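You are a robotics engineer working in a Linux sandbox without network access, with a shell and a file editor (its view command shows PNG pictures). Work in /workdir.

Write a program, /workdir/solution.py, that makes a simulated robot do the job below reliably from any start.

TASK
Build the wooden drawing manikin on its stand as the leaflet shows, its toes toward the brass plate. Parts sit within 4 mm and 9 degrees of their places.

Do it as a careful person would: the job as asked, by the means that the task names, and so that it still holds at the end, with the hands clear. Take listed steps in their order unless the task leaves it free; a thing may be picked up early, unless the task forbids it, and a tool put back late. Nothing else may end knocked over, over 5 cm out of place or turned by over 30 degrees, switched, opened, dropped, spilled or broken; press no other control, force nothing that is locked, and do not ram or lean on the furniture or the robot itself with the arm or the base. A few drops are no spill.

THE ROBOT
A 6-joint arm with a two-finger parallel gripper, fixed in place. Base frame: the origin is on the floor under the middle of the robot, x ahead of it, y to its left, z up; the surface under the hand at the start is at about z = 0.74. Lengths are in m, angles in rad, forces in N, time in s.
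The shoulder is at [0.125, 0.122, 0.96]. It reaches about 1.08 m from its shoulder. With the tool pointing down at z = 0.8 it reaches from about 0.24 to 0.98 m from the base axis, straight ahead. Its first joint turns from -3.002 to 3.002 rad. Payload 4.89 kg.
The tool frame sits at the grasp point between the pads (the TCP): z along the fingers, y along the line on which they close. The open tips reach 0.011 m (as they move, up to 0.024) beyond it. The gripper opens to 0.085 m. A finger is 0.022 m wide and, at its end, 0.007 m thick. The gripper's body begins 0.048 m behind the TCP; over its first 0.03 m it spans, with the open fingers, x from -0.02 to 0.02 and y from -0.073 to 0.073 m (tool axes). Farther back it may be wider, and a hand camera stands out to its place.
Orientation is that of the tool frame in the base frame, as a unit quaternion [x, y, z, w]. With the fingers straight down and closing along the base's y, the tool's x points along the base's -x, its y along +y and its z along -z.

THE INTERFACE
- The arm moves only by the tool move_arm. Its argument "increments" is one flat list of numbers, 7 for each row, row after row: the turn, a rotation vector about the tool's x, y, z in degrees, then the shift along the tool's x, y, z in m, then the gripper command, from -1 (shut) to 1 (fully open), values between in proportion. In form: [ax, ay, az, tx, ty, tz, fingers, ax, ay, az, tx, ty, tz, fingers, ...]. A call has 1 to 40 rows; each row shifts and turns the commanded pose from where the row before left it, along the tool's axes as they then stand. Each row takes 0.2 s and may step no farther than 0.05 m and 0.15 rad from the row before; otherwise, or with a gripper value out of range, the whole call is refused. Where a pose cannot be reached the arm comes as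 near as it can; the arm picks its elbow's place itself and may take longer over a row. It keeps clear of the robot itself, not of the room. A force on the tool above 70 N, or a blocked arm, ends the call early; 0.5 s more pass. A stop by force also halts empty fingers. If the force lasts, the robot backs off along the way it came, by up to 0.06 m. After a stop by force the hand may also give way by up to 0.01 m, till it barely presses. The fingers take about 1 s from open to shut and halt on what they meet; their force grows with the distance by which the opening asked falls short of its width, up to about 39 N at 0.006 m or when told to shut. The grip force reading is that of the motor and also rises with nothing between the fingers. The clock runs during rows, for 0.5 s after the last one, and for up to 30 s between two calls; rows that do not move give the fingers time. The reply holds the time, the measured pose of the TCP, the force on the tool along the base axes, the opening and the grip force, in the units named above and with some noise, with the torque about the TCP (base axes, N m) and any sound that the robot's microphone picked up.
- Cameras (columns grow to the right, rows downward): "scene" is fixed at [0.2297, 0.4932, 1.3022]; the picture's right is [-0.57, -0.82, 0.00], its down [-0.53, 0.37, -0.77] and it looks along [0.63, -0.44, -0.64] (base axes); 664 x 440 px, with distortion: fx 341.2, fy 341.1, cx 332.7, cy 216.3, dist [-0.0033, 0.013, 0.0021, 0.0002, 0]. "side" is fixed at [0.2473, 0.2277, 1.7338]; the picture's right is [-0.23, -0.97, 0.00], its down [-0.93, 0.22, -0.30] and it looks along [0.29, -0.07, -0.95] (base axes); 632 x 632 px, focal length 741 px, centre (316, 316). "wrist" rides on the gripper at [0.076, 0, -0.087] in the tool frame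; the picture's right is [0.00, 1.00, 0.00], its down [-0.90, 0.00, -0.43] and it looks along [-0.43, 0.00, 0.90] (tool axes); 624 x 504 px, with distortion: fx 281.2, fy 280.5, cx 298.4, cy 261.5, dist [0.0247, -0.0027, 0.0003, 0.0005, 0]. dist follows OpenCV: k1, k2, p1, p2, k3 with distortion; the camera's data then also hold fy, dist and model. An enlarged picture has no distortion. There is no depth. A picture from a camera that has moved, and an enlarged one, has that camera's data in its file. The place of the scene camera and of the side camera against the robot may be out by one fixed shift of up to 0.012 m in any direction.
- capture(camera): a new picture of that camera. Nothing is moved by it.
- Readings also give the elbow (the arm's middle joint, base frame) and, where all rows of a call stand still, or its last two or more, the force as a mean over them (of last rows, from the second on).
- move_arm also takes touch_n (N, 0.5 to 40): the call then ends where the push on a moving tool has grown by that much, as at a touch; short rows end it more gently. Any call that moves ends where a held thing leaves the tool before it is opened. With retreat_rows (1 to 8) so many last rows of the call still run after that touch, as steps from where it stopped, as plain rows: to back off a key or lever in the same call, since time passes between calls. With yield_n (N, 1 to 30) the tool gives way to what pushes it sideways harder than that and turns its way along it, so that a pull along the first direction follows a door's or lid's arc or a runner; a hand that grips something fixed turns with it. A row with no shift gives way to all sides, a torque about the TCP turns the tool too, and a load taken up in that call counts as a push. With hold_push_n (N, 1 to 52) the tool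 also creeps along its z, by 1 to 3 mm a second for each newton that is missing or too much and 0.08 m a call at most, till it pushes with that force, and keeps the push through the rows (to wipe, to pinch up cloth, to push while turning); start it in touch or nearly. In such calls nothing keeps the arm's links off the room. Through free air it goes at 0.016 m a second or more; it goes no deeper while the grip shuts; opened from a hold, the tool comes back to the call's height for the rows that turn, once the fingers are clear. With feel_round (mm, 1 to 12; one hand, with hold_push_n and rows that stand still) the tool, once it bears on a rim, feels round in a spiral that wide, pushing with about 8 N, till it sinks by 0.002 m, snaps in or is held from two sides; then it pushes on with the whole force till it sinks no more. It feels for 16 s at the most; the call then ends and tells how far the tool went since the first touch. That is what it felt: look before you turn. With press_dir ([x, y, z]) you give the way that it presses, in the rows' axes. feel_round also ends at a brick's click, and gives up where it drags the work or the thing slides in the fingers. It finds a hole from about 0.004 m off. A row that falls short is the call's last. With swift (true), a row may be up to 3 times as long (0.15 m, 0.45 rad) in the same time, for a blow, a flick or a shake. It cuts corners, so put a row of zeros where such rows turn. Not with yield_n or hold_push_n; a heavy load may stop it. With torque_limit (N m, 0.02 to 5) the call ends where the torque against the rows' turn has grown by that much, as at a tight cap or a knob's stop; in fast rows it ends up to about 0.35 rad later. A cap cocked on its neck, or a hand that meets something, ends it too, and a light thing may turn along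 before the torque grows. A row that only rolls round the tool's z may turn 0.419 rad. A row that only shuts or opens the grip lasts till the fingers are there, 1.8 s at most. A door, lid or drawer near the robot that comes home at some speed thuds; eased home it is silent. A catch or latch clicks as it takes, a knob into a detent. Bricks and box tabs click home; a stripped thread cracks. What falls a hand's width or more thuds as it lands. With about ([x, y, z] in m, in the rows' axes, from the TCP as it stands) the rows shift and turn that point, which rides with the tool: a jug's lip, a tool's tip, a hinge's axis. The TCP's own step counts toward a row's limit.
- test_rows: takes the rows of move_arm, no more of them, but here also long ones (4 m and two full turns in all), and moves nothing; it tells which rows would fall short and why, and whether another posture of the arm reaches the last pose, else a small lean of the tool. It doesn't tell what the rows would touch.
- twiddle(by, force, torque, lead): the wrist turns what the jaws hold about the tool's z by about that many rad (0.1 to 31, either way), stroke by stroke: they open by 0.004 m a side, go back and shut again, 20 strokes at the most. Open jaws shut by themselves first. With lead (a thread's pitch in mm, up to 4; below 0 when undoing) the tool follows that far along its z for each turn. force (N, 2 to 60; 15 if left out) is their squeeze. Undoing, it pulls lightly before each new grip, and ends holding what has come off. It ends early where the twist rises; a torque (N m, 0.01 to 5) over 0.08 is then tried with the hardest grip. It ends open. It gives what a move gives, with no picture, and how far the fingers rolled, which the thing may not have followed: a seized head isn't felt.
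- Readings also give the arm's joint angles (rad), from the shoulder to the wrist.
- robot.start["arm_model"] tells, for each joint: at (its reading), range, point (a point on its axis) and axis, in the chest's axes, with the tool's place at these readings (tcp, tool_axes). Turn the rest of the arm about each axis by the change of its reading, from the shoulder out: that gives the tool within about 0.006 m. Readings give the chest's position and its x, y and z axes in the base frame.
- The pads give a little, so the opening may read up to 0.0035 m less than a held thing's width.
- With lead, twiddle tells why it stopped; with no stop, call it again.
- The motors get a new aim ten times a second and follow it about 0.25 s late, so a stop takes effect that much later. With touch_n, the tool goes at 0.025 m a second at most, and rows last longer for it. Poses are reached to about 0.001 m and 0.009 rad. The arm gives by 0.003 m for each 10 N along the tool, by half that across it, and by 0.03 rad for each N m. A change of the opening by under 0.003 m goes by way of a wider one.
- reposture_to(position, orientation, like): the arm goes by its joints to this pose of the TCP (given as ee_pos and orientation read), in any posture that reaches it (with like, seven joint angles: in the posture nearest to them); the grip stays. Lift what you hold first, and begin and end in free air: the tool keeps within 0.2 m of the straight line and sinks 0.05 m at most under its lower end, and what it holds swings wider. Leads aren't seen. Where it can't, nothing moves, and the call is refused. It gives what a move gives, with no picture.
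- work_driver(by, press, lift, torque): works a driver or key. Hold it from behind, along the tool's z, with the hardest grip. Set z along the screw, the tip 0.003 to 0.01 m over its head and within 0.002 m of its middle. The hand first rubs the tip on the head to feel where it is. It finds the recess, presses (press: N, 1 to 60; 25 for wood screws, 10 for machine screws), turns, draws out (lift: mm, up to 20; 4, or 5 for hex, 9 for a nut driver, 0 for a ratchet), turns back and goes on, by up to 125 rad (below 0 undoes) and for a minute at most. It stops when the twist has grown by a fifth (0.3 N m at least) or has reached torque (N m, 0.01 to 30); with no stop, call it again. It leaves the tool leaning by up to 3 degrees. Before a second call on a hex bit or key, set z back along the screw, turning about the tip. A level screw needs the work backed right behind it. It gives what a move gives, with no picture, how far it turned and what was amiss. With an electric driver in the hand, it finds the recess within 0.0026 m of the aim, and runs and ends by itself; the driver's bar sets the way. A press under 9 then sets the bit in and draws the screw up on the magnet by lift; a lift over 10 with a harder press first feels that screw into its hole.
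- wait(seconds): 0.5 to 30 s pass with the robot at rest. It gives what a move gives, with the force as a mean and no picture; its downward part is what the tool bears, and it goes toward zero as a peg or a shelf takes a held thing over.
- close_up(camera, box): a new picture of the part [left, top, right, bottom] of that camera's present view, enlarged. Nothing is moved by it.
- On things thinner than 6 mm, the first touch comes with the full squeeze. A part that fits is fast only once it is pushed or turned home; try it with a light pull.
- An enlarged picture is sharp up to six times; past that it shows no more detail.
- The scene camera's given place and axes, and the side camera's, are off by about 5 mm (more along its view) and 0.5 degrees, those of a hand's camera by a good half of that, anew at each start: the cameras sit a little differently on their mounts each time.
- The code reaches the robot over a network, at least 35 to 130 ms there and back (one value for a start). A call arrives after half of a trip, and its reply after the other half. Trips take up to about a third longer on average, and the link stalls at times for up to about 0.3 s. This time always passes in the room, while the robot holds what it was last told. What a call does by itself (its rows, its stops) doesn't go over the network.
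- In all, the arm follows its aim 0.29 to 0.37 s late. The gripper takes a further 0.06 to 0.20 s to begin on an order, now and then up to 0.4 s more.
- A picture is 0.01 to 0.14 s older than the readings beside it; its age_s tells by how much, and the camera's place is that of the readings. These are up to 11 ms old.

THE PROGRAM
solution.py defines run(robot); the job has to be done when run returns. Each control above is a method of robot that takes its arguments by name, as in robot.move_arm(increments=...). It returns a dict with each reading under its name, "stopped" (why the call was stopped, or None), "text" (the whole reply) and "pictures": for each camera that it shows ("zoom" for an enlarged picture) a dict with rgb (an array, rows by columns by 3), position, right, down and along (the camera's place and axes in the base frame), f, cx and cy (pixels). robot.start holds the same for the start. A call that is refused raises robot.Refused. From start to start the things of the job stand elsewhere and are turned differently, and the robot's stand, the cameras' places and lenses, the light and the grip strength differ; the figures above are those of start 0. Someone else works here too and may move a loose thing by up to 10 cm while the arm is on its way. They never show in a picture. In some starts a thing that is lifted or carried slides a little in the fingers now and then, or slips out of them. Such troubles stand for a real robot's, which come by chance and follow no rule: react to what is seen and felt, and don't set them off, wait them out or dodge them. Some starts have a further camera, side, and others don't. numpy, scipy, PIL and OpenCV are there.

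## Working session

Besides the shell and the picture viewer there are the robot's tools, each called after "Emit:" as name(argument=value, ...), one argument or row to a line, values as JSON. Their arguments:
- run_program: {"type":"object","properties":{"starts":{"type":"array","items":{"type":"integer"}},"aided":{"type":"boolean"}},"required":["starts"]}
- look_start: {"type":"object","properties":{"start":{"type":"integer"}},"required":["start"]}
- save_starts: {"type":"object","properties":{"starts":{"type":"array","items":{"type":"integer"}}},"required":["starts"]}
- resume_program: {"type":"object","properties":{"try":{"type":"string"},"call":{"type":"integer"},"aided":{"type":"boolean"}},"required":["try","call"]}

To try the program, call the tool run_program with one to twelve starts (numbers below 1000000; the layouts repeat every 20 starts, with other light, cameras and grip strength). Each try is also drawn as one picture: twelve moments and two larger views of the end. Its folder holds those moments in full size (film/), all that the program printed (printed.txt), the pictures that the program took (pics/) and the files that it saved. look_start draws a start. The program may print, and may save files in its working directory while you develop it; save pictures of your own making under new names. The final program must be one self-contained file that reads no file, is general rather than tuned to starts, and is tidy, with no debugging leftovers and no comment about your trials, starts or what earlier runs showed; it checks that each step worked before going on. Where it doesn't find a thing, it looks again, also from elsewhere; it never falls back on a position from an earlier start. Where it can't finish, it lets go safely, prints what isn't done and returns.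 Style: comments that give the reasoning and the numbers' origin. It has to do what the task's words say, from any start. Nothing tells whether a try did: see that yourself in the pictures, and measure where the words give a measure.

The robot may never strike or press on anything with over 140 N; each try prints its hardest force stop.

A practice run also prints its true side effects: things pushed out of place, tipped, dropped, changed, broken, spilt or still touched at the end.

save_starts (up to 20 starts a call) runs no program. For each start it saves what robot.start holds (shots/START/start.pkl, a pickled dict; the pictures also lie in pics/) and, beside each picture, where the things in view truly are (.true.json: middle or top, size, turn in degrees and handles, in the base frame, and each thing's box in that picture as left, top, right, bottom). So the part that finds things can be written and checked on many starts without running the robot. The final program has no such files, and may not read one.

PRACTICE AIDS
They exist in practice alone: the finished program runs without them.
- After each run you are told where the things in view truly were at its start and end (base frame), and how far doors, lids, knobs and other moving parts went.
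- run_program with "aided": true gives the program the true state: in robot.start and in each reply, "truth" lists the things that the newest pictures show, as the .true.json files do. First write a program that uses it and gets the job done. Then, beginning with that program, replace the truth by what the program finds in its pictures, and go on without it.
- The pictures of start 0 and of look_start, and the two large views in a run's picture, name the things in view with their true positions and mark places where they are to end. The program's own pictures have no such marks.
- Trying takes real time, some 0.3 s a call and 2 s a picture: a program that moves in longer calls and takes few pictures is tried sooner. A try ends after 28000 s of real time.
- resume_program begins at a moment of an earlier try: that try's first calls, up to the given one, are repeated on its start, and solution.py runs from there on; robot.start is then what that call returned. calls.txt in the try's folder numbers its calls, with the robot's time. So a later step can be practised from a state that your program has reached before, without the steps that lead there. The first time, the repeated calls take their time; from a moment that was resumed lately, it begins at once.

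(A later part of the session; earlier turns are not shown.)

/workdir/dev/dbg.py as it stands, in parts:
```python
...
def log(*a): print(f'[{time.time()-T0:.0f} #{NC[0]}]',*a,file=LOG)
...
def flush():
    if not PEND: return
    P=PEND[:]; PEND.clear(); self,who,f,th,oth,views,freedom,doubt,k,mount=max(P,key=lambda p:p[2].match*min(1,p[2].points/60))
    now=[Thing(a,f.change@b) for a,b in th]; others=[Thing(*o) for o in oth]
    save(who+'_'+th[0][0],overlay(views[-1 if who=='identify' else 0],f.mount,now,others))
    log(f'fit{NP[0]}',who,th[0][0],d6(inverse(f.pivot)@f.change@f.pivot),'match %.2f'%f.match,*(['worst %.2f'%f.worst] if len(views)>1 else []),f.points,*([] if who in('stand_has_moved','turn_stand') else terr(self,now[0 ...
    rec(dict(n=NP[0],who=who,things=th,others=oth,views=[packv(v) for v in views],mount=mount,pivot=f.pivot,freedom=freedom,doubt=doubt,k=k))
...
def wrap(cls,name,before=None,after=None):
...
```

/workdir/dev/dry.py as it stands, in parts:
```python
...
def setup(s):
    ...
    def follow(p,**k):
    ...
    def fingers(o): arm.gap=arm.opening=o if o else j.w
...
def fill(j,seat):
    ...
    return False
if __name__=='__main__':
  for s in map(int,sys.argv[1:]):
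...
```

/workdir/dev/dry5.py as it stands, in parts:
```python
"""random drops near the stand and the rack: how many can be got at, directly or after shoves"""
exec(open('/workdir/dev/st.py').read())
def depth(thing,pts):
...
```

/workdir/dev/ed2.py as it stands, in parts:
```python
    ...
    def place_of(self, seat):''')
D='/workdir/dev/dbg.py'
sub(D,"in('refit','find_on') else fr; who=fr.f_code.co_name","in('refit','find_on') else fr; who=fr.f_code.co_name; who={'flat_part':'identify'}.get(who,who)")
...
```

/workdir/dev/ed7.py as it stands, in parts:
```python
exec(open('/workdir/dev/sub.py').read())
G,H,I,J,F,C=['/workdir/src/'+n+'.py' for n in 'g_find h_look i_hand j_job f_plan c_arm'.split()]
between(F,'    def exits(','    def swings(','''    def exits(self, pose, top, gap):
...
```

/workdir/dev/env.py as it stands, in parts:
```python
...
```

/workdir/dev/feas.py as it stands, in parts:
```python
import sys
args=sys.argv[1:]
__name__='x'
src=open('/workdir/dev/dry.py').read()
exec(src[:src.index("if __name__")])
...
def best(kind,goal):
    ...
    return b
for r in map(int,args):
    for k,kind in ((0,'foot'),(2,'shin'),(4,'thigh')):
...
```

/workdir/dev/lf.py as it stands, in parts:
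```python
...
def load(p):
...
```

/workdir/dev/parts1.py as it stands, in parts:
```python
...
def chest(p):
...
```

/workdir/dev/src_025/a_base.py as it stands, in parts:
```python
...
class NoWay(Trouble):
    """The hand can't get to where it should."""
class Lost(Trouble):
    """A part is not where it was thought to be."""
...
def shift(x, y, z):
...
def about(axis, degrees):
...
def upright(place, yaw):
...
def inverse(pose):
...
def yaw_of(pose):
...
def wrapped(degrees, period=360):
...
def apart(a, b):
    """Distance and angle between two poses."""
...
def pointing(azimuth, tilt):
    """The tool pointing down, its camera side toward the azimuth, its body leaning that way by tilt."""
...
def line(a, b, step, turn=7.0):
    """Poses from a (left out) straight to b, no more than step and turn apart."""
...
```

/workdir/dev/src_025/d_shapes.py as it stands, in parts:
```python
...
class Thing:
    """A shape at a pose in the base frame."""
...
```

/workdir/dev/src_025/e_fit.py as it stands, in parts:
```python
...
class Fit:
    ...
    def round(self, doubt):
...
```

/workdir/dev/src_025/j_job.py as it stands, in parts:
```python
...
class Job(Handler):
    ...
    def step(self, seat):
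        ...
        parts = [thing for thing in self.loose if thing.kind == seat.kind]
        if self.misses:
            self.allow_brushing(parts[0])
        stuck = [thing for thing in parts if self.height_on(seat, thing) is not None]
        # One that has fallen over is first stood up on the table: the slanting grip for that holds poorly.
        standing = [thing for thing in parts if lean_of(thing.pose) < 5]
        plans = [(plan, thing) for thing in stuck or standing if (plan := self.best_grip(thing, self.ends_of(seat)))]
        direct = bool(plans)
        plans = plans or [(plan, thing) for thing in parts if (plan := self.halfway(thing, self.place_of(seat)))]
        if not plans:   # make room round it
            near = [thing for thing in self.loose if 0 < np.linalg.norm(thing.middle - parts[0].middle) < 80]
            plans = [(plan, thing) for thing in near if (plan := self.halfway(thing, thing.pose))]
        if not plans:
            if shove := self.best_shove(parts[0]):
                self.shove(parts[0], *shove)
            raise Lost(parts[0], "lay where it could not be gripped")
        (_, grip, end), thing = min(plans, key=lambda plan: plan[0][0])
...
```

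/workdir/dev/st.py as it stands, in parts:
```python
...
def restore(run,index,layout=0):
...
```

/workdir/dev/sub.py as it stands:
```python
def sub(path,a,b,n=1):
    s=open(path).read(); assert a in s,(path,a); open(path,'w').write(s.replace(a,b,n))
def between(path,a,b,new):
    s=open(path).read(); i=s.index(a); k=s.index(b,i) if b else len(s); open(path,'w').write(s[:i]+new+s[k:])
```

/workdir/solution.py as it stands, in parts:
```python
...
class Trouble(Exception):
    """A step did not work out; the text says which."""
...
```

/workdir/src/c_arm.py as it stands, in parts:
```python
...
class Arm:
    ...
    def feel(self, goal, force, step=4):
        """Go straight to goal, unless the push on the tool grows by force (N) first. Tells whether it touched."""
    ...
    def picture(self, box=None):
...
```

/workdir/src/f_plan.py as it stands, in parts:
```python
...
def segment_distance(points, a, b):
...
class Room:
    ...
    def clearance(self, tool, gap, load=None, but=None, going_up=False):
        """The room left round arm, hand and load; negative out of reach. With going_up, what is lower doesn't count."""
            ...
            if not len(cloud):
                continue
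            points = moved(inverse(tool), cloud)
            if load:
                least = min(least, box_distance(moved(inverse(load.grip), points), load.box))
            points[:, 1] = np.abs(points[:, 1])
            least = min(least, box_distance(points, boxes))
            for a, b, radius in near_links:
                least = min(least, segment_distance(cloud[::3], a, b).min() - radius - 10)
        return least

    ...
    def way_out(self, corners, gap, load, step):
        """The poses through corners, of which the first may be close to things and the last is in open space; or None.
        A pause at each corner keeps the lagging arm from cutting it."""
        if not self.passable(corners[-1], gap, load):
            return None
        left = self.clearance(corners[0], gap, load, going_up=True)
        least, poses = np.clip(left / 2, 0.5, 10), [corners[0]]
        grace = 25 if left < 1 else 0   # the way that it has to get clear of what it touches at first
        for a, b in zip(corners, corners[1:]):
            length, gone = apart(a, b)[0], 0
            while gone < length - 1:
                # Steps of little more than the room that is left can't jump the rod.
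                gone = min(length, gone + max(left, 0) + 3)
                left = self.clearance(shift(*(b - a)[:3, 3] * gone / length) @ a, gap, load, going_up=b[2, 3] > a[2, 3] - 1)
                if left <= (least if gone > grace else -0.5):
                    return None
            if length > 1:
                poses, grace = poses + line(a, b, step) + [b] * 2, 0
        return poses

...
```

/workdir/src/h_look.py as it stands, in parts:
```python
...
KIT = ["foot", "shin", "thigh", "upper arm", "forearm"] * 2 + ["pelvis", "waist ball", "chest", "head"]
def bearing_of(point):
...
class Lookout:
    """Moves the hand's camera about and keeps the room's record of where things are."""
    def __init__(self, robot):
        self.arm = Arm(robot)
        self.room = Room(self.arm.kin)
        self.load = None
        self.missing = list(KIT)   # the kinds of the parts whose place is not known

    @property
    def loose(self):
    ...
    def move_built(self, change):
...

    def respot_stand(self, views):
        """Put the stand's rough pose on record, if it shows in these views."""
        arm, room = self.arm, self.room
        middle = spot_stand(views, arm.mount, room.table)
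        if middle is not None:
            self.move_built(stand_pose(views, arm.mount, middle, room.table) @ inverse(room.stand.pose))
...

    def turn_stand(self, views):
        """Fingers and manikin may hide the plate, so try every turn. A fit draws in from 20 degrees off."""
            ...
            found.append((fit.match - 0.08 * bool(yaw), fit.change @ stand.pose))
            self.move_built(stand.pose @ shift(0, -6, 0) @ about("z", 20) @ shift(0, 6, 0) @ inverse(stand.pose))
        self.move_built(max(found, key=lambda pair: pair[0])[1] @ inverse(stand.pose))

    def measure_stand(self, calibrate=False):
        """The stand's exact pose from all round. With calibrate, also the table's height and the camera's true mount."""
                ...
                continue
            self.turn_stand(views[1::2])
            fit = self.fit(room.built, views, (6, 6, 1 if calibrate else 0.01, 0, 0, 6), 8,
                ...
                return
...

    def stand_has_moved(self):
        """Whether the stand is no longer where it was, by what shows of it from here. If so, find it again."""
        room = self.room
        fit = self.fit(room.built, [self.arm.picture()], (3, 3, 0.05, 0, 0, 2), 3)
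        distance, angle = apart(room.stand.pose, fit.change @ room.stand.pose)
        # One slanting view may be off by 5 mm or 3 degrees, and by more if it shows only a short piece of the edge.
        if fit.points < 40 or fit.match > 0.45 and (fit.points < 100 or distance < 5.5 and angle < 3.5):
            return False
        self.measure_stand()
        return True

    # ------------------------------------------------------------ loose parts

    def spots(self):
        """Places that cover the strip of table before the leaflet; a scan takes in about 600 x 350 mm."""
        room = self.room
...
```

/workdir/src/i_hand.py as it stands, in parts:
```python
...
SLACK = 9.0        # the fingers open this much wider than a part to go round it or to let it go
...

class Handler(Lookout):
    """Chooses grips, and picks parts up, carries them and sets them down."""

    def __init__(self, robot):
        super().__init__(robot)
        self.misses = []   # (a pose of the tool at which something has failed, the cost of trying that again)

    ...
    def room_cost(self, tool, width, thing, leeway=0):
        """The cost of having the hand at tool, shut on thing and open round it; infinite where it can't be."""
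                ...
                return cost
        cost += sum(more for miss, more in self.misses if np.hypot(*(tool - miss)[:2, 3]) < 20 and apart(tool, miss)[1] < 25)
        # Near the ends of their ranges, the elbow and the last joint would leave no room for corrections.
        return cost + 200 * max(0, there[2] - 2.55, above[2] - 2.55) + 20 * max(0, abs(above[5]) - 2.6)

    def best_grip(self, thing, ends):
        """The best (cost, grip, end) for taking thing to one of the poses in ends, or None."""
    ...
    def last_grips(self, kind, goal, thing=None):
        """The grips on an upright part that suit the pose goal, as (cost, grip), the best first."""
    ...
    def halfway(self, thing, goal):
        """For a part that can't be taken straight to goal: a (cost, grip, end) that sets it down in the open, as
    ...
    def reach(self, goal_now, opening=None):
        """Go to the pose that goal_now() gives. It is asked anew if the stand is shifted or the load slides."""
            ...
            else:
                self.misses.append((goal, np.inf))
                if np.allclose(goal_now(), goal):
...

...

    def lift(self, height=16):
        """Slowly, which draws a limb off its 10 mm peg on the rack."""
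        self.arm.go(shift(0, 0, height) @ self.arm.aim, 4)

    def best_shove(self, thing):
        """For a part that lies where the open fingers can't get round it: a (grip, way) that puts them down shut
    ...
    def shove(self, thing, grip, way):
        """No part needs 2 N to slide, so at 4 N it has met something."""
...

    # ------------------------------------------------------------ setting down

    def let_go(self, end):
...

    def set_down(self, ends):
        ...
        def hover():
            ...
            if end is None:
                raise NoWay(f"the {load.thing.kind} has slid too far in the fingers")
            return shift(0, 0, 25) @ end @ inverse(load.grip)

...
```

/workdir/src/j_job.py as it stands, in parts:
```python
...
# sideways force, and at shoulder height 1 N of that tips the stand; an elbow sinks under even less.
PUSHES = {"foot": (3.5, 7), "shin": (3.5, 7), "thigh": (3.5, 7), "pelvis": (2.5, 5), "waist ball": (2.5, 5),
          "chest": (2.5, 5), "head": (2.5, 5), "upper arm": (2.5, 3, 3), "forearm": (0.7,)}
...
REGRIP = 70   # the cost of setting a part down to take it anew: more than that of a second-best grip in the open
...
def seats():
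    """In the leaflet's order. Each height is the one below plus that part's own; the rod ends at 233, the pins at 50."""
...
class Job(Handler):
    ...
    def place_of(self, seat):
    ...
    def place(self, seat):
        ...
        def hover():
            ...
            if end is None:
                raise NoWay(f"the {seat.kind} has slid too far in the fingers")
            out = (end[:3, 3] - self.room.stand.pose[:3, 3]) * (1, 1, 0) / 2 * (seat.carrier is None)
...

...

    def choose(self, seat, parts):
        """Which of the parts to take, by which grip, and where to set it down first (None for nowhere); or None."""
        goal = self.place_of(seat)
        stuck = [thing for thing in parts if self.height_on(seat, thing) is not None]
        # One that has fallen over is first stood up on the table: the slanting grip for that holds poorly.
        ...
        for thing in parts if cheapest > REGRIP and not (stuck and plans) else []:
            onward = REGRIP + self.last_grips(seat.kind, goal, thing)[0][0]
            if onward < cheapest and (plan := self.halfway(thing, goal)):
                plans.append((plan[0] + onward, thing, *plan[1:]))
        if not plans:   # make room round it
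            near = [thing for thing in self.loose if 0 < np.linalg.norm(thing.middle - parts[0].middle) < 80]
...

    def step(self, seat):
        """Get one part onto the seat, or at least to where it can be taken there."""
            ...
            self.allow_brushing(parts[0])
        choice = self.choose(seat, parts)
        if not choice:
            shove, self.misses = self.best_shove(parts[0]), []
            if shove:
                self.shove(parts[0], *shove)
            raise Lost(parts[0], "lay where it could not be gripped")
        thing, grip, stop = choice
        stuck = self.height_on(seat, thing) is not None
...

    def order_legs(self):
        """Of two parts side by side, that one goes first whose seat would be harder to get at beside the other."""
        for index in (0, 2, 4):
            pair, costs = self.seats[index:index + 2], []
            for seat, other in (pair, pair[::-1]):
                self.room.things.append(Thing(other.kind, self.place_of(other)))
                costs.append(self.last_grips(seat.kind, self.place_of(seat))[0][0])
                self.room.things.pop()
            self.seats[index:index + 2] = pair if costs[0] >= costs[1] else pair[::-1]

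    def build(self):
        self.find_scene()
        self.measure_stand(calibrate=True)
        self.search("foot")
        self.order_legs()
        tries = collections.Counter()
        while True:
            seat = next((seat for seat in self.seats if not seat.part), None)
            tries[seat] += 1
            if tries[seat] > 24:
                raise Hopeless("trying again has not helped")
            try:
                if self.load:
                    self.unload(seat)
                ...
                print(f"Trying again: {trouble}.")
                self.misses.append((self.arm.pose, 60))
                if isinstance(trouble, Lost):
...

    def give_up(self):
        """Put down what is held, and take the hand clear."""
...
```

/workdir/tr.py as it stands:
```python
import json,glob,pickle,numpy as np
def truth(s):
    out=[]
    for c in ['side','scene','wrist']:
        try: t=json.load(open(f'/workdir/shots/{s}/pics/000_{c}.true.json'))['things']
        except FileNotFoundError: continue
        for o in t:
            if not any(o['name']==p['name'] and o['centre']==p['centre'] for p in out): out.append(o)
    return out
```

```bash
cd /workdir; cat > dev/ed8.py <<'E'
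exec(open('/workdir/dev/sub.py').read())
G,H,I,J,F,C=['/workdir/src/'+n+'.py' for n in 'g_find h_look i_hand j_job f_plan c_arm'.split()]
sub(H,'''        self.missing = list(KIT)   # the kinds of the parts whose place is not known
''','''        self.missing = list(KIT)   # the kinds of the parts whose place is not known
        self.misleading = []       # poses of the tool from which the stand has wrongly seemed shifted
''')
between(H,'    def stand_has_moved(','    # ------------------------------------------------------------ loose parts','''    def stand_has_moved(self):
        """Whether the stand seems to be no longer where it was, by what shows of it from here. If so, find it again."""
        room, here, before = self.room, self.arm.pose, self.room.stand.pose
        if any(np.all(np.less(apart(here, pose), (20, 10))) for pose in self.misleading):
            return False
        fit = self.fit(room.built, [self.arm.picture()], (3, 3, 0.05, 0, 0, 2), 3)
        distance, angle = apart(before, fit.change @ before)
        # One slanting view may be off by 5 mm or 3 degrees, and by more if it shows only a short piece of the edge.
        if fit.points < 40 or fit.match > 0.45 and (fit.points < 100 or distance < 5.5 and angle < 3.5):
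            return False
        self.measure_stand()
        self.misleading = self.misleading + [here] if apart(before, room.stand.pose)[0] < 2 else []
        return True

''')
sub(I,'''        cost += sum(more for miss, more in self.misses if np.hypot(*(tool - miss)[:2, 3]) < 20 and apart(tool, miss)[1] < 25)
''','''        failures = sum(count for miss, count in self.misses
                       if np.hypot(*(tool - miss)[:2, 3]) < 20 and apart(tool, miss)[1] < 25)
        cost += 60 * failures if failures < BARRED else np.inf
''')
sub(I,'''        self.misses = []   # (a pose of the tool at which something has failed, the cost of trying that again)''',
'''        self.misses = []   # (a pose of the tool at which something has failed, as how many failures that counts)''')
sub(I,'self.misses.append((goal, np.inf))','self.misses.append((goal, BARRED))')
sub(J,'self.misses.append((self.arm.pose, 60))','self.misses.append((self.arm.pose, 1))')
sub(I,'''

class Handler(''','''BARRED = 3         # after so many failures at one pose, only others are tried


class Handler(''')
sub(I,'''raise NoWay(f"the {load.thing.kind} has slid too far in the fingers")''','''raise NoWay(f"the {load.thing.kind} can't be set down as it lies in the fingers")''')
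sub(J,'''raise NoWay(f"the {seat.kind} has slid too far in the fingers")''','''raise NoWay(f"the {seat.kind} can't be put on as it lies in the fingers")''')
sub(J,'''            shove, self.misses = self.best_shove(parts[0]), []
            if shove:
                self.shove(parts[0], *shove)
            raise Lost(parts[0], "lay where it could not be gripped")
''','''            shove = not self.best_grip(parts[0], [parts[0].pose]) and self.best_shove(parts[0])
            self.misses = []
            if shove:
                self.shove(parts[0], *shove)
            raise Lost(parts[0], "offered no grip")
''')
sub(F,'''        grace = 25 if left < 1 else 0   # the way that it has to get clear of what it touches at first
''','''        # If it touches something at first, the hand has 25 mm to get clear of that, and a load a limb's length.
        grace = left < 1
''')
sub(F,'''                left = self.clearance(shift(*(b - a)[:3, 3] * gone / length) @ a, gap, load, going_up=b[2, 3] > a[2, 3] - 1)
                if left <= (least if gone > grace else -0.5):
                    return None
            if length > 1:
                poses, grace = poses + line(a, b, step) + [b] * 2, 0
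''','''                pose, brushing = shift(*(b - a)[:3, 3] * gone / length) @ a, grace and rise > 30 and gone < 70
                left = self.clearance(pose, gap, None if brushing else load, load and load.thing, going_up=rise > -1)
                if left <= (-0.5 if grace and gone <= 25 else least):
                    return None
            if length > 1:
                poses, grace = poses + line(a, b, step) + [b] * 2, False
''')
sub(F,'''            length, gone = apart(a, b)[0], 0
''','''            length, rise, gone = apart(a, b)[0], b[2, 3] - a[2, 3], 0
''')
sub(F,'''segment_distance(cloud[::3], a, b).min() - radius - 10)''','''segment_distance(cloud[::3], a, b).min() - radius - 6)''')
E
python3 dev/ed8.py; cat > /tmp/d5.py <<'E'
exec(open('/workdir/dev/st.py').read())
S=pickle.load(open('/workdir/runs/026_start221/states.pkl','rb')); i=[s['call'] for s in S].index(348-12) if 336 in [s['call'] for s in S] else None
print([s['call'] for s in S][:12])
i=[s['call'] for s in S].index(271)
j=restore('026_start221',i,1); t0=time.time(); seat=next(s for s in j.seats if not s.part); print(fill(j,seat),j.bad,time.time()-t0)
E
(python3 /tmp/d5.py & python3 dev/feas.py 340 420; wait)
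```

```text
340 foot 137 142  65 146  31  36  56 141 inf inf 142 139 137 142 139 146  31  49  69 141 inf inf 142 139
[122, 147, 156, 192, 237, 271, 285, 314, 336, 362, 387, 410]
True ['shin w19.6 cost 86', 'half shin 86', 'half shin 0'] 20.351908206939697
340 shin  84  81  69  48  39  46  67  88 inf inf inf  87  84  81  69  48  39  46  67  88 inf inf inf  87
340 thigh  68  60  40  29  29  29  43  63  68  68  68  68  68  60  40  29  29  29  43  63  68  68  68  68
420 foot  63  47  62 134  31  31  31  35  49  63 inf 140 136  57  71 134  31  31  31  45  59 137 inf 140
420 shin  70  54  39  39  39  39  39  45  60  73  79  79  70  54  39  39  39  39  39  45  60  73  79  79
420 thigh  46  30  29  29  29  29  29  29  40  52  58  56  46  30  29  29  29  29  29  29  40  52  58  56
```

```bash
cd /workdir; cat > dev/feas2.py <<'E'
import sys
args=sys.argv[1:]
s0=open('/workdir/dev/feas.py').read()
exec(s0[:s0.index('for r in map')].replace('args=sys.argv[1:]',''))
for r in map(int,args):
    for k in (0,2,4,6,7,8,9,10,12):
        row=[]
        for yaw in range(0,180,15):
            room.stand.pose=upright(np.r_[room.kin.chest[:2,3],740]+(r*.9,-r*.436,0),yaw)
            for s in j.seats: s.part=Thing(s.kind,j.place_of(s))
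            room.things=[room.stand]+[s.part for s in j.seats[:k]]; kind=j.seats[k].kind
            if kind in('pelvis','waist ball','chest','head'): row.append(min(best(kind,j.place_of(j.seats[k])@about('z',t)) for t in (0,180))); continue
            a,b=j.seats[k:k+2]; c=[]
            for s,o in((a,b),(b,a))[:2 if k<6 else 1]:
                c1=best(kind,j.place_of(s)); room.things.append(s.part); c2=best(kind,j.place_of(o)); room.things.pop(); c.append(max(c1,c2))
            row.append(min(c))
        if max(row)>40 and (k>4 or r>600 or r in(300,380)): print(r,kind,' '.join('%3.0f'%x for x in row),flush=True)
E
(python3 dev/feas2.py 300 380 > /tmp/fA & python3 dev/feas2.py 340 700 780 > /tmp/fB; wait); cat /tmp/fA /tmp/fB
```

```text
300 foot 136 142 inf 162  39  56 139 142 inf inf 142 139
300 shin  84  81  84  63  45  66  87  89 inf inf  89  87
300 thigh  68  68  51  33  29  41  61  68  68  68  68  68
300 forearm  28  28  28  28  28  28  28  28  28  39  82  82
380 foot 137  67  57 134  31  31  35  54 inf inf inf 140
380 shin  84  73  53  39  39  39  47  66 inf inf inf  87
380 thigh  63  46  29  29  29  29  29  44  60  68  68  68
700 foot  32  31 134 126  34  31  31  32  36 134 134  37
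700 shin  40  39  39  39  39  39  39  40  44  81  81  44
780 foot 134 102 134 126  35  31  31  32 134 134 134 134
780 shin  81  81  39  39  39  39  39  39  81  81  81  81
780 thigh  68  58  29  29  29  29  29  58  68  68  68  68
```

```bash
cd /workdir; cat > dev/ed9.py <<'E'
exec(open('/workdir/dev/sub.py').read())
G,H,I,J,F,C,D=['/workdir/src/'+n+'.py' for n in 'g_find h_look i_hand j_job f_plan c_arm d_shapes'.split()]
sub(H,'''    def respot_stand(''','''    def spin_of_stand(self, angle):
        """The change of pose that turns the stand about the middle of its disc."""
        disc = self.room.stand.pose @ shift(0, -6, 0)
        return disc @ about("z", angle) @ inverse(disc)

    def respot_stand(''')
sub(H,'''            self.move_built(stand.pose @ shift(0, -6, 0) @ about("z", 20) @ shift(0, 6, 0) @ inverse(stand.pose))
''','''            self.move_built(self.spin_of_stand(20))
''')
sub(H,'def turn_stand(self','def find_turn(self'); sub(H,'self.turn_stand(','self.find_turn(')
sub(I,'''    # ------------------------------------------------------------ setting down
''','''    def turn_stand(self, angle):
        """Take the stand by the flat sides of its 4 mm rod, lift it a little and turn it on the spot."""
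        arm, stand = self.arm, self.room.stand
        grip = min((shift(0, 0, 212) @ pointing(side, 0) for side in (90, 270)), key=lambda grip: sum(
            self.room_cost(self.spin_of_stand(turn) @ stand.pose @ grip, 4, stand) for turn in (0, angle)))
        self.reach(lambda: shift(0, 0, 60) @ stand.pose @ grip, 4 + 2 * SLACK)
        if not arm.feel(stand.pose @ grip, 4):
            arm.fingers(0)
            self.lift(3)
            arm.follow(line(arm.aim, self.spin_of_stand(angle) @ arm.aim, 2, 2))
            self.lift(-3)
            self.move_built(self.spin_of_stand(angle))
            arm.fingers(4 + 2 * SLACK)
        self.lift(60)

    # ------------------------------------------------------------ setting down
''')
sub(I,'''    def lift(self, height=16):
        """Slowly, which draws a limb off its 10 mm peg on the rack."""
''','''    def lift(self, height=16):
        """Slowly; and unless told otherwise, so far that a limb is off its 10 mm peg on the rack."""
''')
between(J,'    def order_legs(','    def build(','''    def order_legs(self):
        """Of two parts side by side, that one goes first whose seat would be harder to get at beside the other."""
        for index in (0, 2, 4):
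            pair, costs = self.seats[index:index + 2], []
            for seat, other in (pair, pair[::-1]):
                self.room.things.append(Thing(other.kind, self.place_of(other)))
                costs.append(self.access(seat))
                self.room.things.pop()
            self.seats[index:index + 2] = pair if costs[0] >= costs[1] else pair[::-1]

    def ease_legs(self):
        """Close to the robot, the arm can't fold far enough to get at a leg on the near side of the rod.
        Then turn the stand as little as will do, and by 8 degrees more for a margin."""
        for angle in (8, -8, 18, -18, 32, -32):
            self.move_built(self.spin_of_stand(angle))
            suits = all(self.access(seat) < np.inf for seat in self.seats[:4] if not seat.part)
            self.move_built(self.spin_of_stand(-angle))
            if suits:
                self.shaken = True
                self.turn_stand(angle + 8 * np.sign(angle))
                return self.order_legs()

''')
sub(J,'''    def choose(self, seat, parts):''','''    def access(self, seat, thing=None):
        """The cost of the best grip at a seat, with thing out of the way; infinite if there is none."""
        return self.last_grips(seat.kind, self.place_of(seat), thing)[0][0]

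    def choose(self, seat, parts):''')
sub(J,'onward = REGRIP + self.last_grips(seat.kind, goal, thing)[0][0]','onward = REGRIP + self.access(seat, thing)')
sub(J,'''        goal = self.place_of(seat)
        stuck = [''','''        stuck = [''')
sub(J,'self.halfway(thing, goal)','self.halfway(thing, self.place_of(seat))')
sub(J,'''        choice = self.choose(seat, parts)
''','''        elif seat in self.seats[:4] and self.access(seat, parts[0]) == np.inf and self.ease_legs():
            return
        choice = self.choose(seat, parts)
''')
sub(J,'''                return self.order_legs()
''','''                self.order_legs()
                return True
        return False
''')
sub(J,'''        Then turn the stand as little as will do, and by 8 degrees more for a margin."""''','''        Then turn the stand as little as will do, and by 8 degrees more for a margin. Tells whether it did."""''')
sub('/workdir/dev/dbg.py','turn_stand','find_turn',9)
E
python3 dev/ed9.py; cat > dev/exp6.py <<'E'
def run(robot):
    j=Job(robot); ol=j.order_legs; first=[1]
    def order():
        if first:
            first.pop(); d=j.room.stand.pose[:2,3]-j.room.kin.chest[:2,3]; y=(yaw_of(j.room.stand.pose)-bearing_of(d)-25.8)%360
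            if np.linalg.norm(d)<400:
                log('TURN from',y); j.turn_stand(wrapped(135-y,180)); j.measure_stand()
        ol()
    j.order_legs=order
    try: j.build()
    except (Trouble,Hopeless) as e:
        print('stopped',e); j.give_up(); j.arm.robot.capture(camera='scene')
E
cat >> dev/dbg.py <<'E'
wrap(Handler,'turn_stand',lambda s,a:log('TURN STAND',a,round(yaw_of(s.room.stand.pose),1)))
_bo=Lookout.back_out
def bo(s):
    n=NC[0]; _bo(s)
    if NC[0]>n: log('BACKED OUT',np.round(s.arm.pose[:3,3]))
Lookout.back_out=bo
E
cat > /tmp/d6.py <<'E'
import sys
__name__='x'
src=open('/workdir/dev/dry.py').read()
exec(src[:src.index("if __name__")])
for turn in map(int,sys.argv[1:]):
    j=setup(9); j.w=4; j.move_built(j.spin_of_stand(turn)); y0=yaw_of(j.room.stand.pose); t0=time.time(); j.order_legs()
    for _ in range(6): fill(j,next(s for s in j.seats if not s.part))
    print(turn,wrapped(yaw_of(j.room.stand.pose)-y0),j.bad,time.time()-t0,flush=True)
E
(python3 /tmp/d6.py 0 15 & python3 /tmp/d6.py 30 45; wait)
```

```text
0 0.0 ['foot w17 cost 89', 'foot clear 4.5 q3 2.12', 'thigh clear 8.3 q3 2.73'] 70.63485097885132
30 26.0 ['foot w17 cost 89', 'foot clear 4.5 q3 1.99'] 87.33815431594849
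15 -26.00000000000003 ['foot clear 8.7 q3 2.70', 'shin clear 7.2 q3 2.72'] 84.92066073417664
45 16.00000000000003 ['half foot 0', 'foot w17 cost 82', 'foot clear 4.5 q3 2.04'] 113.39637637138367
```

```bash
cd /workdir; python3 - <<'E'
exec(open('/workdir/dev/sub.py').read())
J='/workdir/src/j_job.py'
sub(J,'''        elif seat in self.seats[:4] and self.access(seat, parts[0]) == np.inf and self.ease_legs():
            return
''','')
sub(J,'''        if not plans:   # make room round it''','''        if not plans and self.access(seat, parts[0]) < np.inf:   # make room round it''')
between(J,'''        if not choice:
''','        thing, grip, stop = choice','''        if not choice:
            return self.make_way(seat, parts[0])
''')
sub(J,'''    def step(self, seat):''','''    def make_way(self, seat, thing):
        """No grip is left to try: change what stands in the way, and give all grips a new chance."""
        shove = not self.best_grip(thing, [thing.pose]) and self.best_shove(thing)
        self.misses = []
        if shove:
            self.shove(thing, *shove)
        elif seat in self.seats[:4] and self.access(seat, thing) == np.inf:
            return self.ease_legs()
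        raise Lost(thing, "offered no grip")

    def step(self, seat):''')
sub(J,'''                self.order_legs()
                return True
        return False
''','''                return self.order_legs()
        raise Trouble("the arm can't get at the legs' places")
''')
sub(J,' Tells whether it did."""','"""')
E
(python3 /tmp/d6.py 15 & python3 /tmp/d6.py 30; wait);  (python3 dev/dry.py 0 1 2 3 4 5 6 7 8 9 > /tmp/dA.txt & python3 dev/dry.py 10 11 12 13 14 15 16 17 18 19 > /tmp/dB.txt; wait) > /dev/null 2>&1 &
sleep 1; cat src/[a-y]_*.py dev/dbg.py dev/exp6.py > solution.py
```

```text
15 -26.00000000000003 ['foot clear 8.7 q3 2.70', 'shin clear 7.2 q3 2.72'] 96.48715376853943
30 26.0 ['foot w17 cost 89', 'foot clear 4.5 q3 1.99'] 98.60232925415039
```

```bash
cd /workdir; cat src/e_fit.py; awk 'length>120{print FILENAME": "FNR": "length}' src/*.py
```

```text
# ---------------------------------------------------------------- fitting shapes to pictures

def first_hit(pieces, origin, rays):
    """Which of the (piece, pose) each ray meets first; -1 for none."""
    nearest, which = np.full(len(rays), np.inf), np.full(len(rays), -1)
    rays = rays / np.linalg.norm(rays, axis=1, keepdims=True)
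    for index, (piece, pose) in enumerate(pieces):
        offset = moved(pose, piece.middle) - origin
        near = np.flatnonzero(offset @ offset - (rays @ offset) ** 2 < piece.radius ** 2)
        if len(near):
            reach = piece.entry(moved(inverse(pose), origin), rays[near] @ pose[:3, :3])
            closer = reach < nearest[near]
            nearest[near[closer]], which[near[closer]] = reach[closer], index
    return which


def posed(things):
    return [(piece, thing.pose) for thing in things for piece in thing.shape.pieces]


def silhouette(view, camera, pieces):
    mask = np.zeros(view.rgb.shape[:2], np.uint8)
    for piece, pose in pieces:
        points = moved(inverse(camera) @ pose, piece.points)
        if points[:, 2].max() > 15:
            corners = np.clip(view.pixels(points), -3e4, 3e4).round().astype(np.int32)
            cv2.fillConvexPoly(mask, cv2.convexHull(corners), 1)
    return mask


def outline(view, camera, own, others, spacing):
    """Points on the visible edges of the pieces in own: in the base frame, in the picture, normals, colours."""
    found = []
    for index, (piece, pose) in enumerate(own):
        points = moved(inverse(camera) @ pose, piece.points)
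        if points[:, 2].min() < 15:
            continue
        pixels = view.pixels(points)
        ring = cv2.convexHull(pixels.astype(np.float32), returnPoints=False)[:, 0]
        sides = np.roll(pixels[ring], -1, 0) - pixels[ring]
        lengths = np.linalg.norm(sides, axis=1)
        ends = np.cumsum(lengths)
        along = np.arange(spacing / 2, ends[-1], spacing)
        side = np.searchsorted(ends, along)
        share = (1 - (ends[side] - along) / lengths[side])[:, None]
        a, b = points[ring[side]], points[np.roll(ring, -1)[side]]
        share = share / b[:, 2:] / ((1 - share) / a[:, 2:] + share / b[:, 2:])   # perspective
        spots = a + share * (b - a)
        at = view.pixels(spots)
        normals = sides[side, ::-1] * [1, -1] / lengths[side, None]
        normals *= np.sign(((at - pixels[ring].mean(0)) * normals).sum(1))[:, None]
        inside = np.all((at > 4) & (at < view.size - 5), axis=1)
        found.append((spots[inside], at[inside], normals[inside], np.full(inside.sum(), index)))
    if not found:
        return np.zeros((0, 3)), np.zeros((0, 2)), np.zeros((0, 2)), []
    spots, at, normals, index = map(np.concatenate, zip(*found))
    pieces = own + others + [(piece, view.tool) for piece in finger_pieces(round(view.gap))]
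    probes = np.vstack([at - 1.5 * normals, at + 2.5 * normals])
    within, beyond = np.split(first_hit(pieces, camera[:3, 3], view.rays(probes) @ camera[:3, :3].T), 2)
    colours = np.array([piece.colour for piece, _ in pieces] + ["none"])
    seen = (within == index) & (colours[beyond] != colours[index]) & (colours[beyond] != "hand")
    return moved(camera, spots[seen]), at[seen], normals[seen], colours[index[seen]]


def tones(rgb):
    """Yellowness, redness and brightness. Pale wood is yellow by 20 to 35 in light or shade; the rest by about 0."""
    return rgb @ np.array([[-0.6, 1, 1 / 3], [1.6, -1, 1 / 3], [-1, 0, 1 / 3]], np.float32)


# How much it speaks for a colour's edge that its inside is yellower, redder, brighter; or less so than its outside.
# This keeps an outline off the rim of the shadow next to it, which is the sharper edge in brightness alone.
EDGE_SIGNS = {"wood": (1, 0, 0.12, 0, 0, 0.02), "brass": (1, 0, 0.12, 0, 0, 0.02), "dark": (0, 1, 0.02, 0.5, 0, 0.04),
              "hole": (0, 0, 0.03, 0.3, 0, 0.3), "steel": (0, 0, 0.15, 0.5, 0.5, 0.15),
              "blue": (0, 0, 0.02, 0.3, 1, 0.1), "paper": (0, 0, 0.15, 0.3, 0.3, 0.03), "none": (0,) * 6}


def edges_across(view, at, normals, colours, reach):
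    """The four clearest edges within reach pixels along each normal: their offsets, and their strengths (0 to 1)."""
    blur = max(0.8, reach / 10)
    picture = cv2.GaussianBlur(view.rgb.astype(np.float32), (0, 0), blur)
    step = 0.6 * blur
    offsets = np.arange(-int(reach / step) - 3, int(reach / step) + 4) * step
    colour = 0
    for aside in (-1.5, 0, 1.5):   # three lines side by side quieten the grain of wood and sensor
        scan = (at + aside * blur * normals[:, ::-1] * [1, -1])[:, None] + offsets[:, None] * normals[:, None]
        colour = colour + cv2.remap(picture, scan.astype(np.float32), None, cv2.INTER_LINEAR,
                                    borderMode=cv2.BORDER_REPLICATE) / 3
    slope = np.linalg.norm(colour[:, 2:] - colour[:, :-2], axis=2)
    inward = tones(colour[:, :-4] - colour[:, 4:])
    signs = np.array([EDGE_SIGNS[name] for name in colours])
    change = (np.maximum(np.dstack([inward, -inward]), 0) * signs[:, None]).sum(2)
    before, here, after = slope[:, :-2], slope[:, 1:-1], slope[:, 2:]
    change = np.where((here > before) & (here >= after), change, 0)
    place = offsets[2:-2] + step * np.clip((before - after) / 2 / np.minimum(before - 2 * here + after, -1e-6), -1, 1)
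    best = np.argsort(-change, axis=1)[:, :4]
    change = np.take_along_axis(change, best, 1)
    strength = change ** 2 / (change ** 2 + 3 ** 2) * change / np.maximum(change[:, :1], 1e-6)
    return np.take_along_axis(place, best, 1), strength


class Fit:
    """Moves a rigid group of things, and if asked the camera's mount, till their edges lie on those in the views.

    freedom is how far the group may be off (x, y, z in mm, then turns about them in degrees), in the axes and
    about the origin of pivot; doubt is how far its edges may be off, in mm. The outcome: change (to be put before
    the things' poses), mount, match (the share of the expected edge that is found in its place), worst (that
    share in the view that agrees least) and points (how many points of the edge were in view).
    """

    def __init__(self, things, others, views, mount, pivot, freedom, doubt, mount_freedom=(0, 0)):
        self.things, self.others, self.views = things, posed(others), views
        self.pivot, self.given_mount = pivot, mount
        # Each view may be off sideways by 0.15 mm (the readings' rounding), its edges by 0.4 px (glare, blur).
        self.scale = np.r_[freedom[:3], np.radians(freedom[3:]), [mount_freedom[0]] * 3,
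                           [np.radians(mount_freedom[1])] * 3, [0.15, 0.15, 0.4] * len(views)]
        self.state = np.zeros(len(self.scale))
        while True:
            self.round(doubt)
            if doubt < 0.3:
                break
            doubt /= 2

    @property
    def change(self):
        return self.pivot @ twist((self.state * self.scale)[:6]) @ inverse(self.pivot)

    @property
    def mount(self):
        return self.given_mount @ twist((self.state * self.scale)[6:12])

    def measure(self, number, doubt):
        """For one view: the edges near the outline, and how the outline moves with the state."""
        view, values = self.views[number], self.state * self.scale
        column = 12 + 3 * number
        camera = view.tool @ self.mount @ shift(*values[column:column + 2], 0)
        own = [(piece, self.change @ pose) for piece, pose in posed(self.things)]
        spots, at, normals, colours = outline(view, camera, own, self.others, 5)
        if len(at) < 5:
            return None
        local = moved(inverse(camera), spots)
        zoom = view.f / local[:, 2]
        pull = zoom[:, None] * np.c_[normals, -(normals * local[:, :2]).sum(1) / local[:, 2]]
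        pivot = self.change @ self.pivot
        turned_pull = pull @ camera[:3, :3].T @ self.pivot[:3, :3]
        slope = np.zeros((len(at), len(values)))
        slope[:, :6] = np.c_[turned_pull, np.cross((spots - pivot[:3, 3]) @ self.pivot[:3, :3], turned_pull)]
        slope[:, 6:12] = -np.c_[pull, np.cross(local, pull)]
        slope[:, column:column + 3] = np.c_[-pull[:, :2], np.ones(len(at))]
        reach = max(3.0, 1.6 * doubt * np.median(zoom))
        offsets, strength = edges_across(view, at + values[column + 2] * normals, normals, colours, reach)
        # The shapes are good to 0.1 mm, an edge to 0.5 px; no view counts for more than 40 independent points.
        noise = np.hypot(0.5, 0.1 * zoom)
        return slope * self.scale, offsets, strength, np.full(len(at), reach), noise, \
            np.full(len(at), min(1, 40 / len(at)))

    def round(self, doubt):
        measured = [m for m in (self.measure(number, doubt) for number in range(len(self.views))) if m]
        self.match, self.worst, self.points = 0.0, 0.0, 0
        if not measured:
            return
        slope, offsets, strength, reach, noise, share = map(np.concatenate, zip(*measured))
        step = np.zeros(len(self.state))
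        for narrowing in (0.6, 0.6, 0.45, 0.45, 0.3, 0.3, 0.2, 0.2):
            # Each point is drawn to its edges by how near and how clear they are; one with none has no say.
            width = np.maximum(narrowing * reach, noise)
            miss = offsets - (slope @ step)[:, None]
            draw = strength * np.exp(-0.5 * (miss / width[:, None]) ** 2)
            total = draw.sum(1) + 1e-9
            weight = share * total / (total + 0.15) / np.maximum(noise, width / 2) ** 2
            normal = slope.T @ (slope * weight[:, None]) + np.eye(len(step))
            step = np.linalg.solve(normal, slope.T @ (weight * (draw * offsets).sum(1) / total) - self.state)
        self.state = self.state + step
        miss = np.abs(offsets - (slope @ step)[:, None])
        found = ((miss < 2 * noise[:, None]) & (strength > 0.2)).any(1)
        self.match, self.points = np.average(found, weights=share), len(found)
        self.worst = min(part.mean() for part in np.split(found, np.cumsum([len(m[0]) for m in measured])[:-1]))


def sharp_edges(view):
    """A map that is 0 off thin edges. On them it is a complex number with twice their angle, so that an edge
    stays the same where light and dark swap, and with a size near 1 for a step of over 5 % in brightness."""
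    picture = cv2.GaussianBlur(view.rgb.astype(np.float32), (0, 0), 1.6)
    square = ((cv2.Sobel(picture, -1, 1, 0) + 1j * cv2.Sobel(picture, -1, 0, 1)) ** 2).mean(2)
    steep, angle = np.sqrt(np.abs(square)), np.angle(square) / 2
    rows, columns = np.indices(steep.shape, np.float32)

    def beside(step):
        return np.maximum(*[cv2.remap(steep, columns + s * np.cos(angle), rows + s * np.sin(angle), cv2.INTER_LINEAR)
                            for s in (-step, step)])

    # Soft shading is as steep 4 px aside. At this blur, Sobel gives twice the height of a step.
    rise = (steep - beside(4)) / 2 / (picture.mean(2) + 25)
    return np.where((steep >= beside(1)) & (rise > 0.025), np.exp(2j * angle) * rise ** 2 / (rise ** 2 + 0.05 ** 2), 0)


def grid(*spans):
    return np.array(list(itertools.product(*[np.linspace(*span) for span in spans])))


def motions(shifts, turns, centre):
    """Poses that turn about centre by rotation vectors in degrees, and then shift."""
    poses = np.tile(np.eye(4), (len(turns), 1, 1))
    poses[:, :3, :3] = Rotation.from_rotvec(np.radians(turns)).as_matrix()
    poses[:, :3, 3] = shifts
    return shift(*centre) @ poses @ shift(*np.negative(centre))


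# Round parts can also roll between the pads, which shows only in their peg, slot or flat hand:
# (the centre of that roll, how far it may go about each axis, the height above which the part isn't round).
# The forearm tapers by 4.6 degrees, and can rock by as much on its widest ring.
ROLLS = {"upper arm": ((26, 0, 7.62), (36, 0, 0), 14.3), "waist ball": ((0, 0, 9), (36, 36, 36), 17.5),
         "forearm": ((0, 0, 13.9), (5, 5, 45), 41)}
STILL = np.eye(4)


class Likeness:
    """The sharp edges of a part as it lies in the fingers, as points in the tool frame. A later picture is held
    against these rather than against the shape, whose fit from one close picture may be 2 mm off along the view."""

    def __init__(self, view, mount, thing, grip):
        self.mount, self.grip = mount, grip
        self.centre, self.spans, height = ROLLS.get(thing.kind, (None, None, np.inf))
        self.distance = np.linalg.norm(moved(grip, thing.shape.middle) - mount[:3, 3])
        part = [(piece, grip) for piece in thing.shape.pieces]
        hand = [(piece, STILL) for piece in finger_pieces(round(view.gap))]
        margin = int(0.8 * view.f / self.distance) + 1   # the outline may lie 0.8 mm outside the expected one
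        edges = sharp_edges(view) * cv2.dilate(silhouette(view, mount, part), np.ones((2 * margin - 1,) * 2))
        rows, columns = np.nonzero(edges)
        at, marks = np.c_[columns, rows], edges[rows, columns]

        def depths(pieces, aside=(0, 0)):
            rays = view.rays(at + aside) @ mount[:3, :3].T
            return np.min([piece.entry(moved(inverse(pose), mount[:3, 3]), rays @ pose[:3, :3])
                           for piece, pose in pieces], axis=0)

        depth, fingers = depths(part), depths(hand)
        beside = np.min([depths(part, aside * margin) for aside in grid((-1, 1, 3), (-1, 1, 3))], axis=0)
        depth = np.minimum(np.where(np.isinf(depth), beside, depth), 1e4)
        # Each edge is kept as two points one pixel apart, so that its direction turns with the part.
        angle = np.angle(marks) / 2
        strokes = np.stack([moved(mount, view.rays(ends) * depth[:, None])
                            for ends in (at, at + np.c_[-np.sin(angle), np.cos(angle)])])

        def some(weights):
            total = np.cumsum(weights * (depth < np.minimum(fingers, 1e4)) * np.abs(marks))
            return np.searchsorted(total, np.linspace(0.001, 0.999, 300) * total[-1]) if total.any() else []

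        # The pads let it slide only up and down the picture, so edges that run across count most.
        on_top, chosen = moved(inverse(grip), strokes[0])[:, 2] > height, some(1 + 3 * np.sin(angle) ** 2)
        self.strokes, self.on_top, self.top = strokes[:, chosen], on_top[chosen], strokes[:, some(on_top)]

    def agreement(self, view, edges, blur, strokes, poses):
        """For each of the poses that move the strokes: the share that then lie within about blur (mm) of a like edge."""
        blur *= view.f / self.distance
        field = cv2.GaussianBlur(np.dstack([edges.real, edges.imag]).astype(np.float32), (0, 0), blur) * blur * 4
        scores = []
        for some in np.array_split(inverse(self.mount) @ poses, len(poses) // 1000 + 1):
            starts, ends = view.pixels(strokes[:, None] @ some[:, :3, :3].transpose(0, 2, 1) + some[:, None, :3, 3])
            found = cv2.remap(field, starts.astype(np.float32), None, cv2.INTER_LINEAR)
            x, y = (ends - starts).transpose(2, 0, 1)
            alike = (found[..., 0] * (y * y - x * x) - found[..., 1] * 2 * x * y) / (x * x + y * y)
            scores.append(np.clip(alike, 0, 1).mean(1))
        return np.concatenate(scores)

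    def slide(self, view, edges, roll):
        """The motion along the pads that the part has made on top of that roll, STILL if clearly none; and its score."""
        down = unit(-view.tool[2, :3] * (1, 0, 1))
        strokes = np.where(self.on_top[:, None], moved(roll, self.strokes), self.strokes)

        def best(blur, values):
            """Of rows of (down, level, swing about the middle of the pads)."""
            poses = motions(values[:, :2] @ [down, np.cross(down, (0, 1, 0))], values[:, 2:] * (0, 1, 0), (0, 0, 5))
            # Where the picture leaves it open, the likelier motion is the one that gravity would give.
            scores = self.agreement(view, edges, blur, strokes, poses) - np.abs(values) @ (0.002, 0.012, 0.005)
            return scores.max(), values[scores.argmax()], poses[scores.argmax()]

        score, rough, _ = best(0.4, grid((-6, 18, 41), (-8, 8, 17), (-24, 24, 17)))
        unmoved = best(0.4, np.zeros((1, 3)))[0] + 0.08
        if score < max(unmoved, 0.3):   # below 0.3, something hides the part
            return STILL, unmoved
        return best(0.15, rough + grid((-1.2, 1.2, 13), (-1.5, 1.5, 13), (-3, 3, 13)))[2], score

    def roll(self, view, edges, slide):
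        """The roll that it has made on top of that slide, STILL if clearly none."""
        steps = np.minimum(3, np.divide(self.spans, 5))

        def best(blur, turns):
            poses = self.grip @ motions(0, turns, self.centre) @ inverse(self.grip)
            scores = self.agreement(view, edges, blur, self.top, slide @ poses)
            scores -= 0.01 * np.linalg.norm(turns / np.maximum(steps, 1), axis=1)
            return scores.max(), turns[scores.argmax()], poses[scores.argmax()]

        score, rough, _ = best(0.3, grid(*[(-span, span, int(2 * span / (step or 1)) + 1)
                                           for span, step in zip(self.spans, steps)]))
        if score < best(0.3, np.zeros((1, 3)))[0] + 0.08:
            return STILL
        return best(0.15, rough + grid(*[(-step, step, 9 if step else 1) for step in steps]))[2]

    def new_grip(self, view):
        """The part's pose in the tool frame if it has moved in the fingers, else None."""
        if not self.strokes.size:
            return None
        edges = sharp_edges(view)
        found = [(*self.slide(view, edges, STILL), STILL)]
        # A roll may pass for a slide and the other way round, so look for them in both orders.
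        for slide in [found[0][0]] + [STILL] * (found[0][0] is not STILL) if self.top.size else []:
            if (roll := self.roll(view, edges, slide)) is not STILL:
                found.append((*self.slide(view, edges, roll), roll))
        slide, _, roll = max(found, key=lambda way: way[1] + 0.01 * (way[2] is not STILL))
        return None if slide is STILL and roll is STILL else slide @ roll @ self.grip
src/d_shapes.py: 153: 121
src/d_shapes.py: 167: 140
src/e_fit.py: 253: 121
src/e_fit.py: 266: 121
src/f_plan.py: 30: 122
src/f_plan.py: 185: 129
src/f_plan.py: 203: 123
src/f_plan.py: 254: 138
src/g_find.py: 197: 122
src/h_look.py: 36: 129
src/h_look.py: 150: 121
src/h_look.py: 198: 121
src/h_look.py: 343: 132
src/i_hand.py: 22: 121
src/i_hand.py: 33: 126
src/i_hand.py: 46: 123
src/i_hand.py: 126: 121
src/j_job.py: 33: 121
src/j_job.py: 42: 127
src/j_job.py: 90: 127
src/j_job.py: 93: 121
src/j_job.py: 100: 126
src/j_job.py: 215: 121
src/z_run.py: 9: 128
```

```bash
cd /workdir; ls src dev; ps aux | grep dry.py | grep -v grep | wc -l; sed 's/over hover.*move/move/' /tmp/dA.txt /tmp/dB.txt | cut -c1-250; wc src/*.py
```

```text
dev:
collect.py
data.py
dbg.py
dry.py
dry2.py
dry3.py
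dry4.py
dry5.py
ed1.py
ed2.py
ed3.py
ed4.py
ed5.py
ed6.py
ed7.py
ed8.py
ed9.py
edge.py
env.py
exp1.py
exp2.py
exp3.py
exp4.py
exp5.py
exp6.py
feas.py
feas2.py
i_job_old.py
kt.py
lf.py
lg.sh
links.py
links2.py
old_job.py
ov.py
parts0.py
parts1.py
pc.py
plan20.py
shape.py
sl2.py
slide0.py
src_013
src_018
src_019
src_020pre
src_023
src_025
st.py
stand.py
stand2.py
stand2_cam.pkl
stand2_tool.pkl
stand_cam.pkl
stand_tool.pkl
sub.py
t10.py
t11.py
t2.py
t20.py
t21.py
t22.py
t23.py
t24.py
t3.py
t4.py
t5.py
t6.py
t7.py
t8.py
t9.py
t_cast.py
t_fit.py
t_plan.py
truthy.py

src:
a_base.py
b_kin.py
c_arm.py
d_shapes.py
e_fit.py
f_plan.py
g_find.py
h_look.py
i_hand.py
j_job.py
z_run.py
2
   110    351   2732 src/a_base.py
    73    607   4457 src/b_kin.py
   121    679   5835 src/c_arm.py
   213   1467  11089 src/d_shapes.py
   310   2406  18034 src/e_fit.py
   331   2626  18820 src/f_plan.py
   228   1656  12631 src/g_find.py
   393   2718  22215 src/h_look.py
   288   1994  16010 src/i_hand.py
   378   2446  19314 src/j_job.py
    11     39    387 src/z_run.py
  2456  16989 131524 total
```

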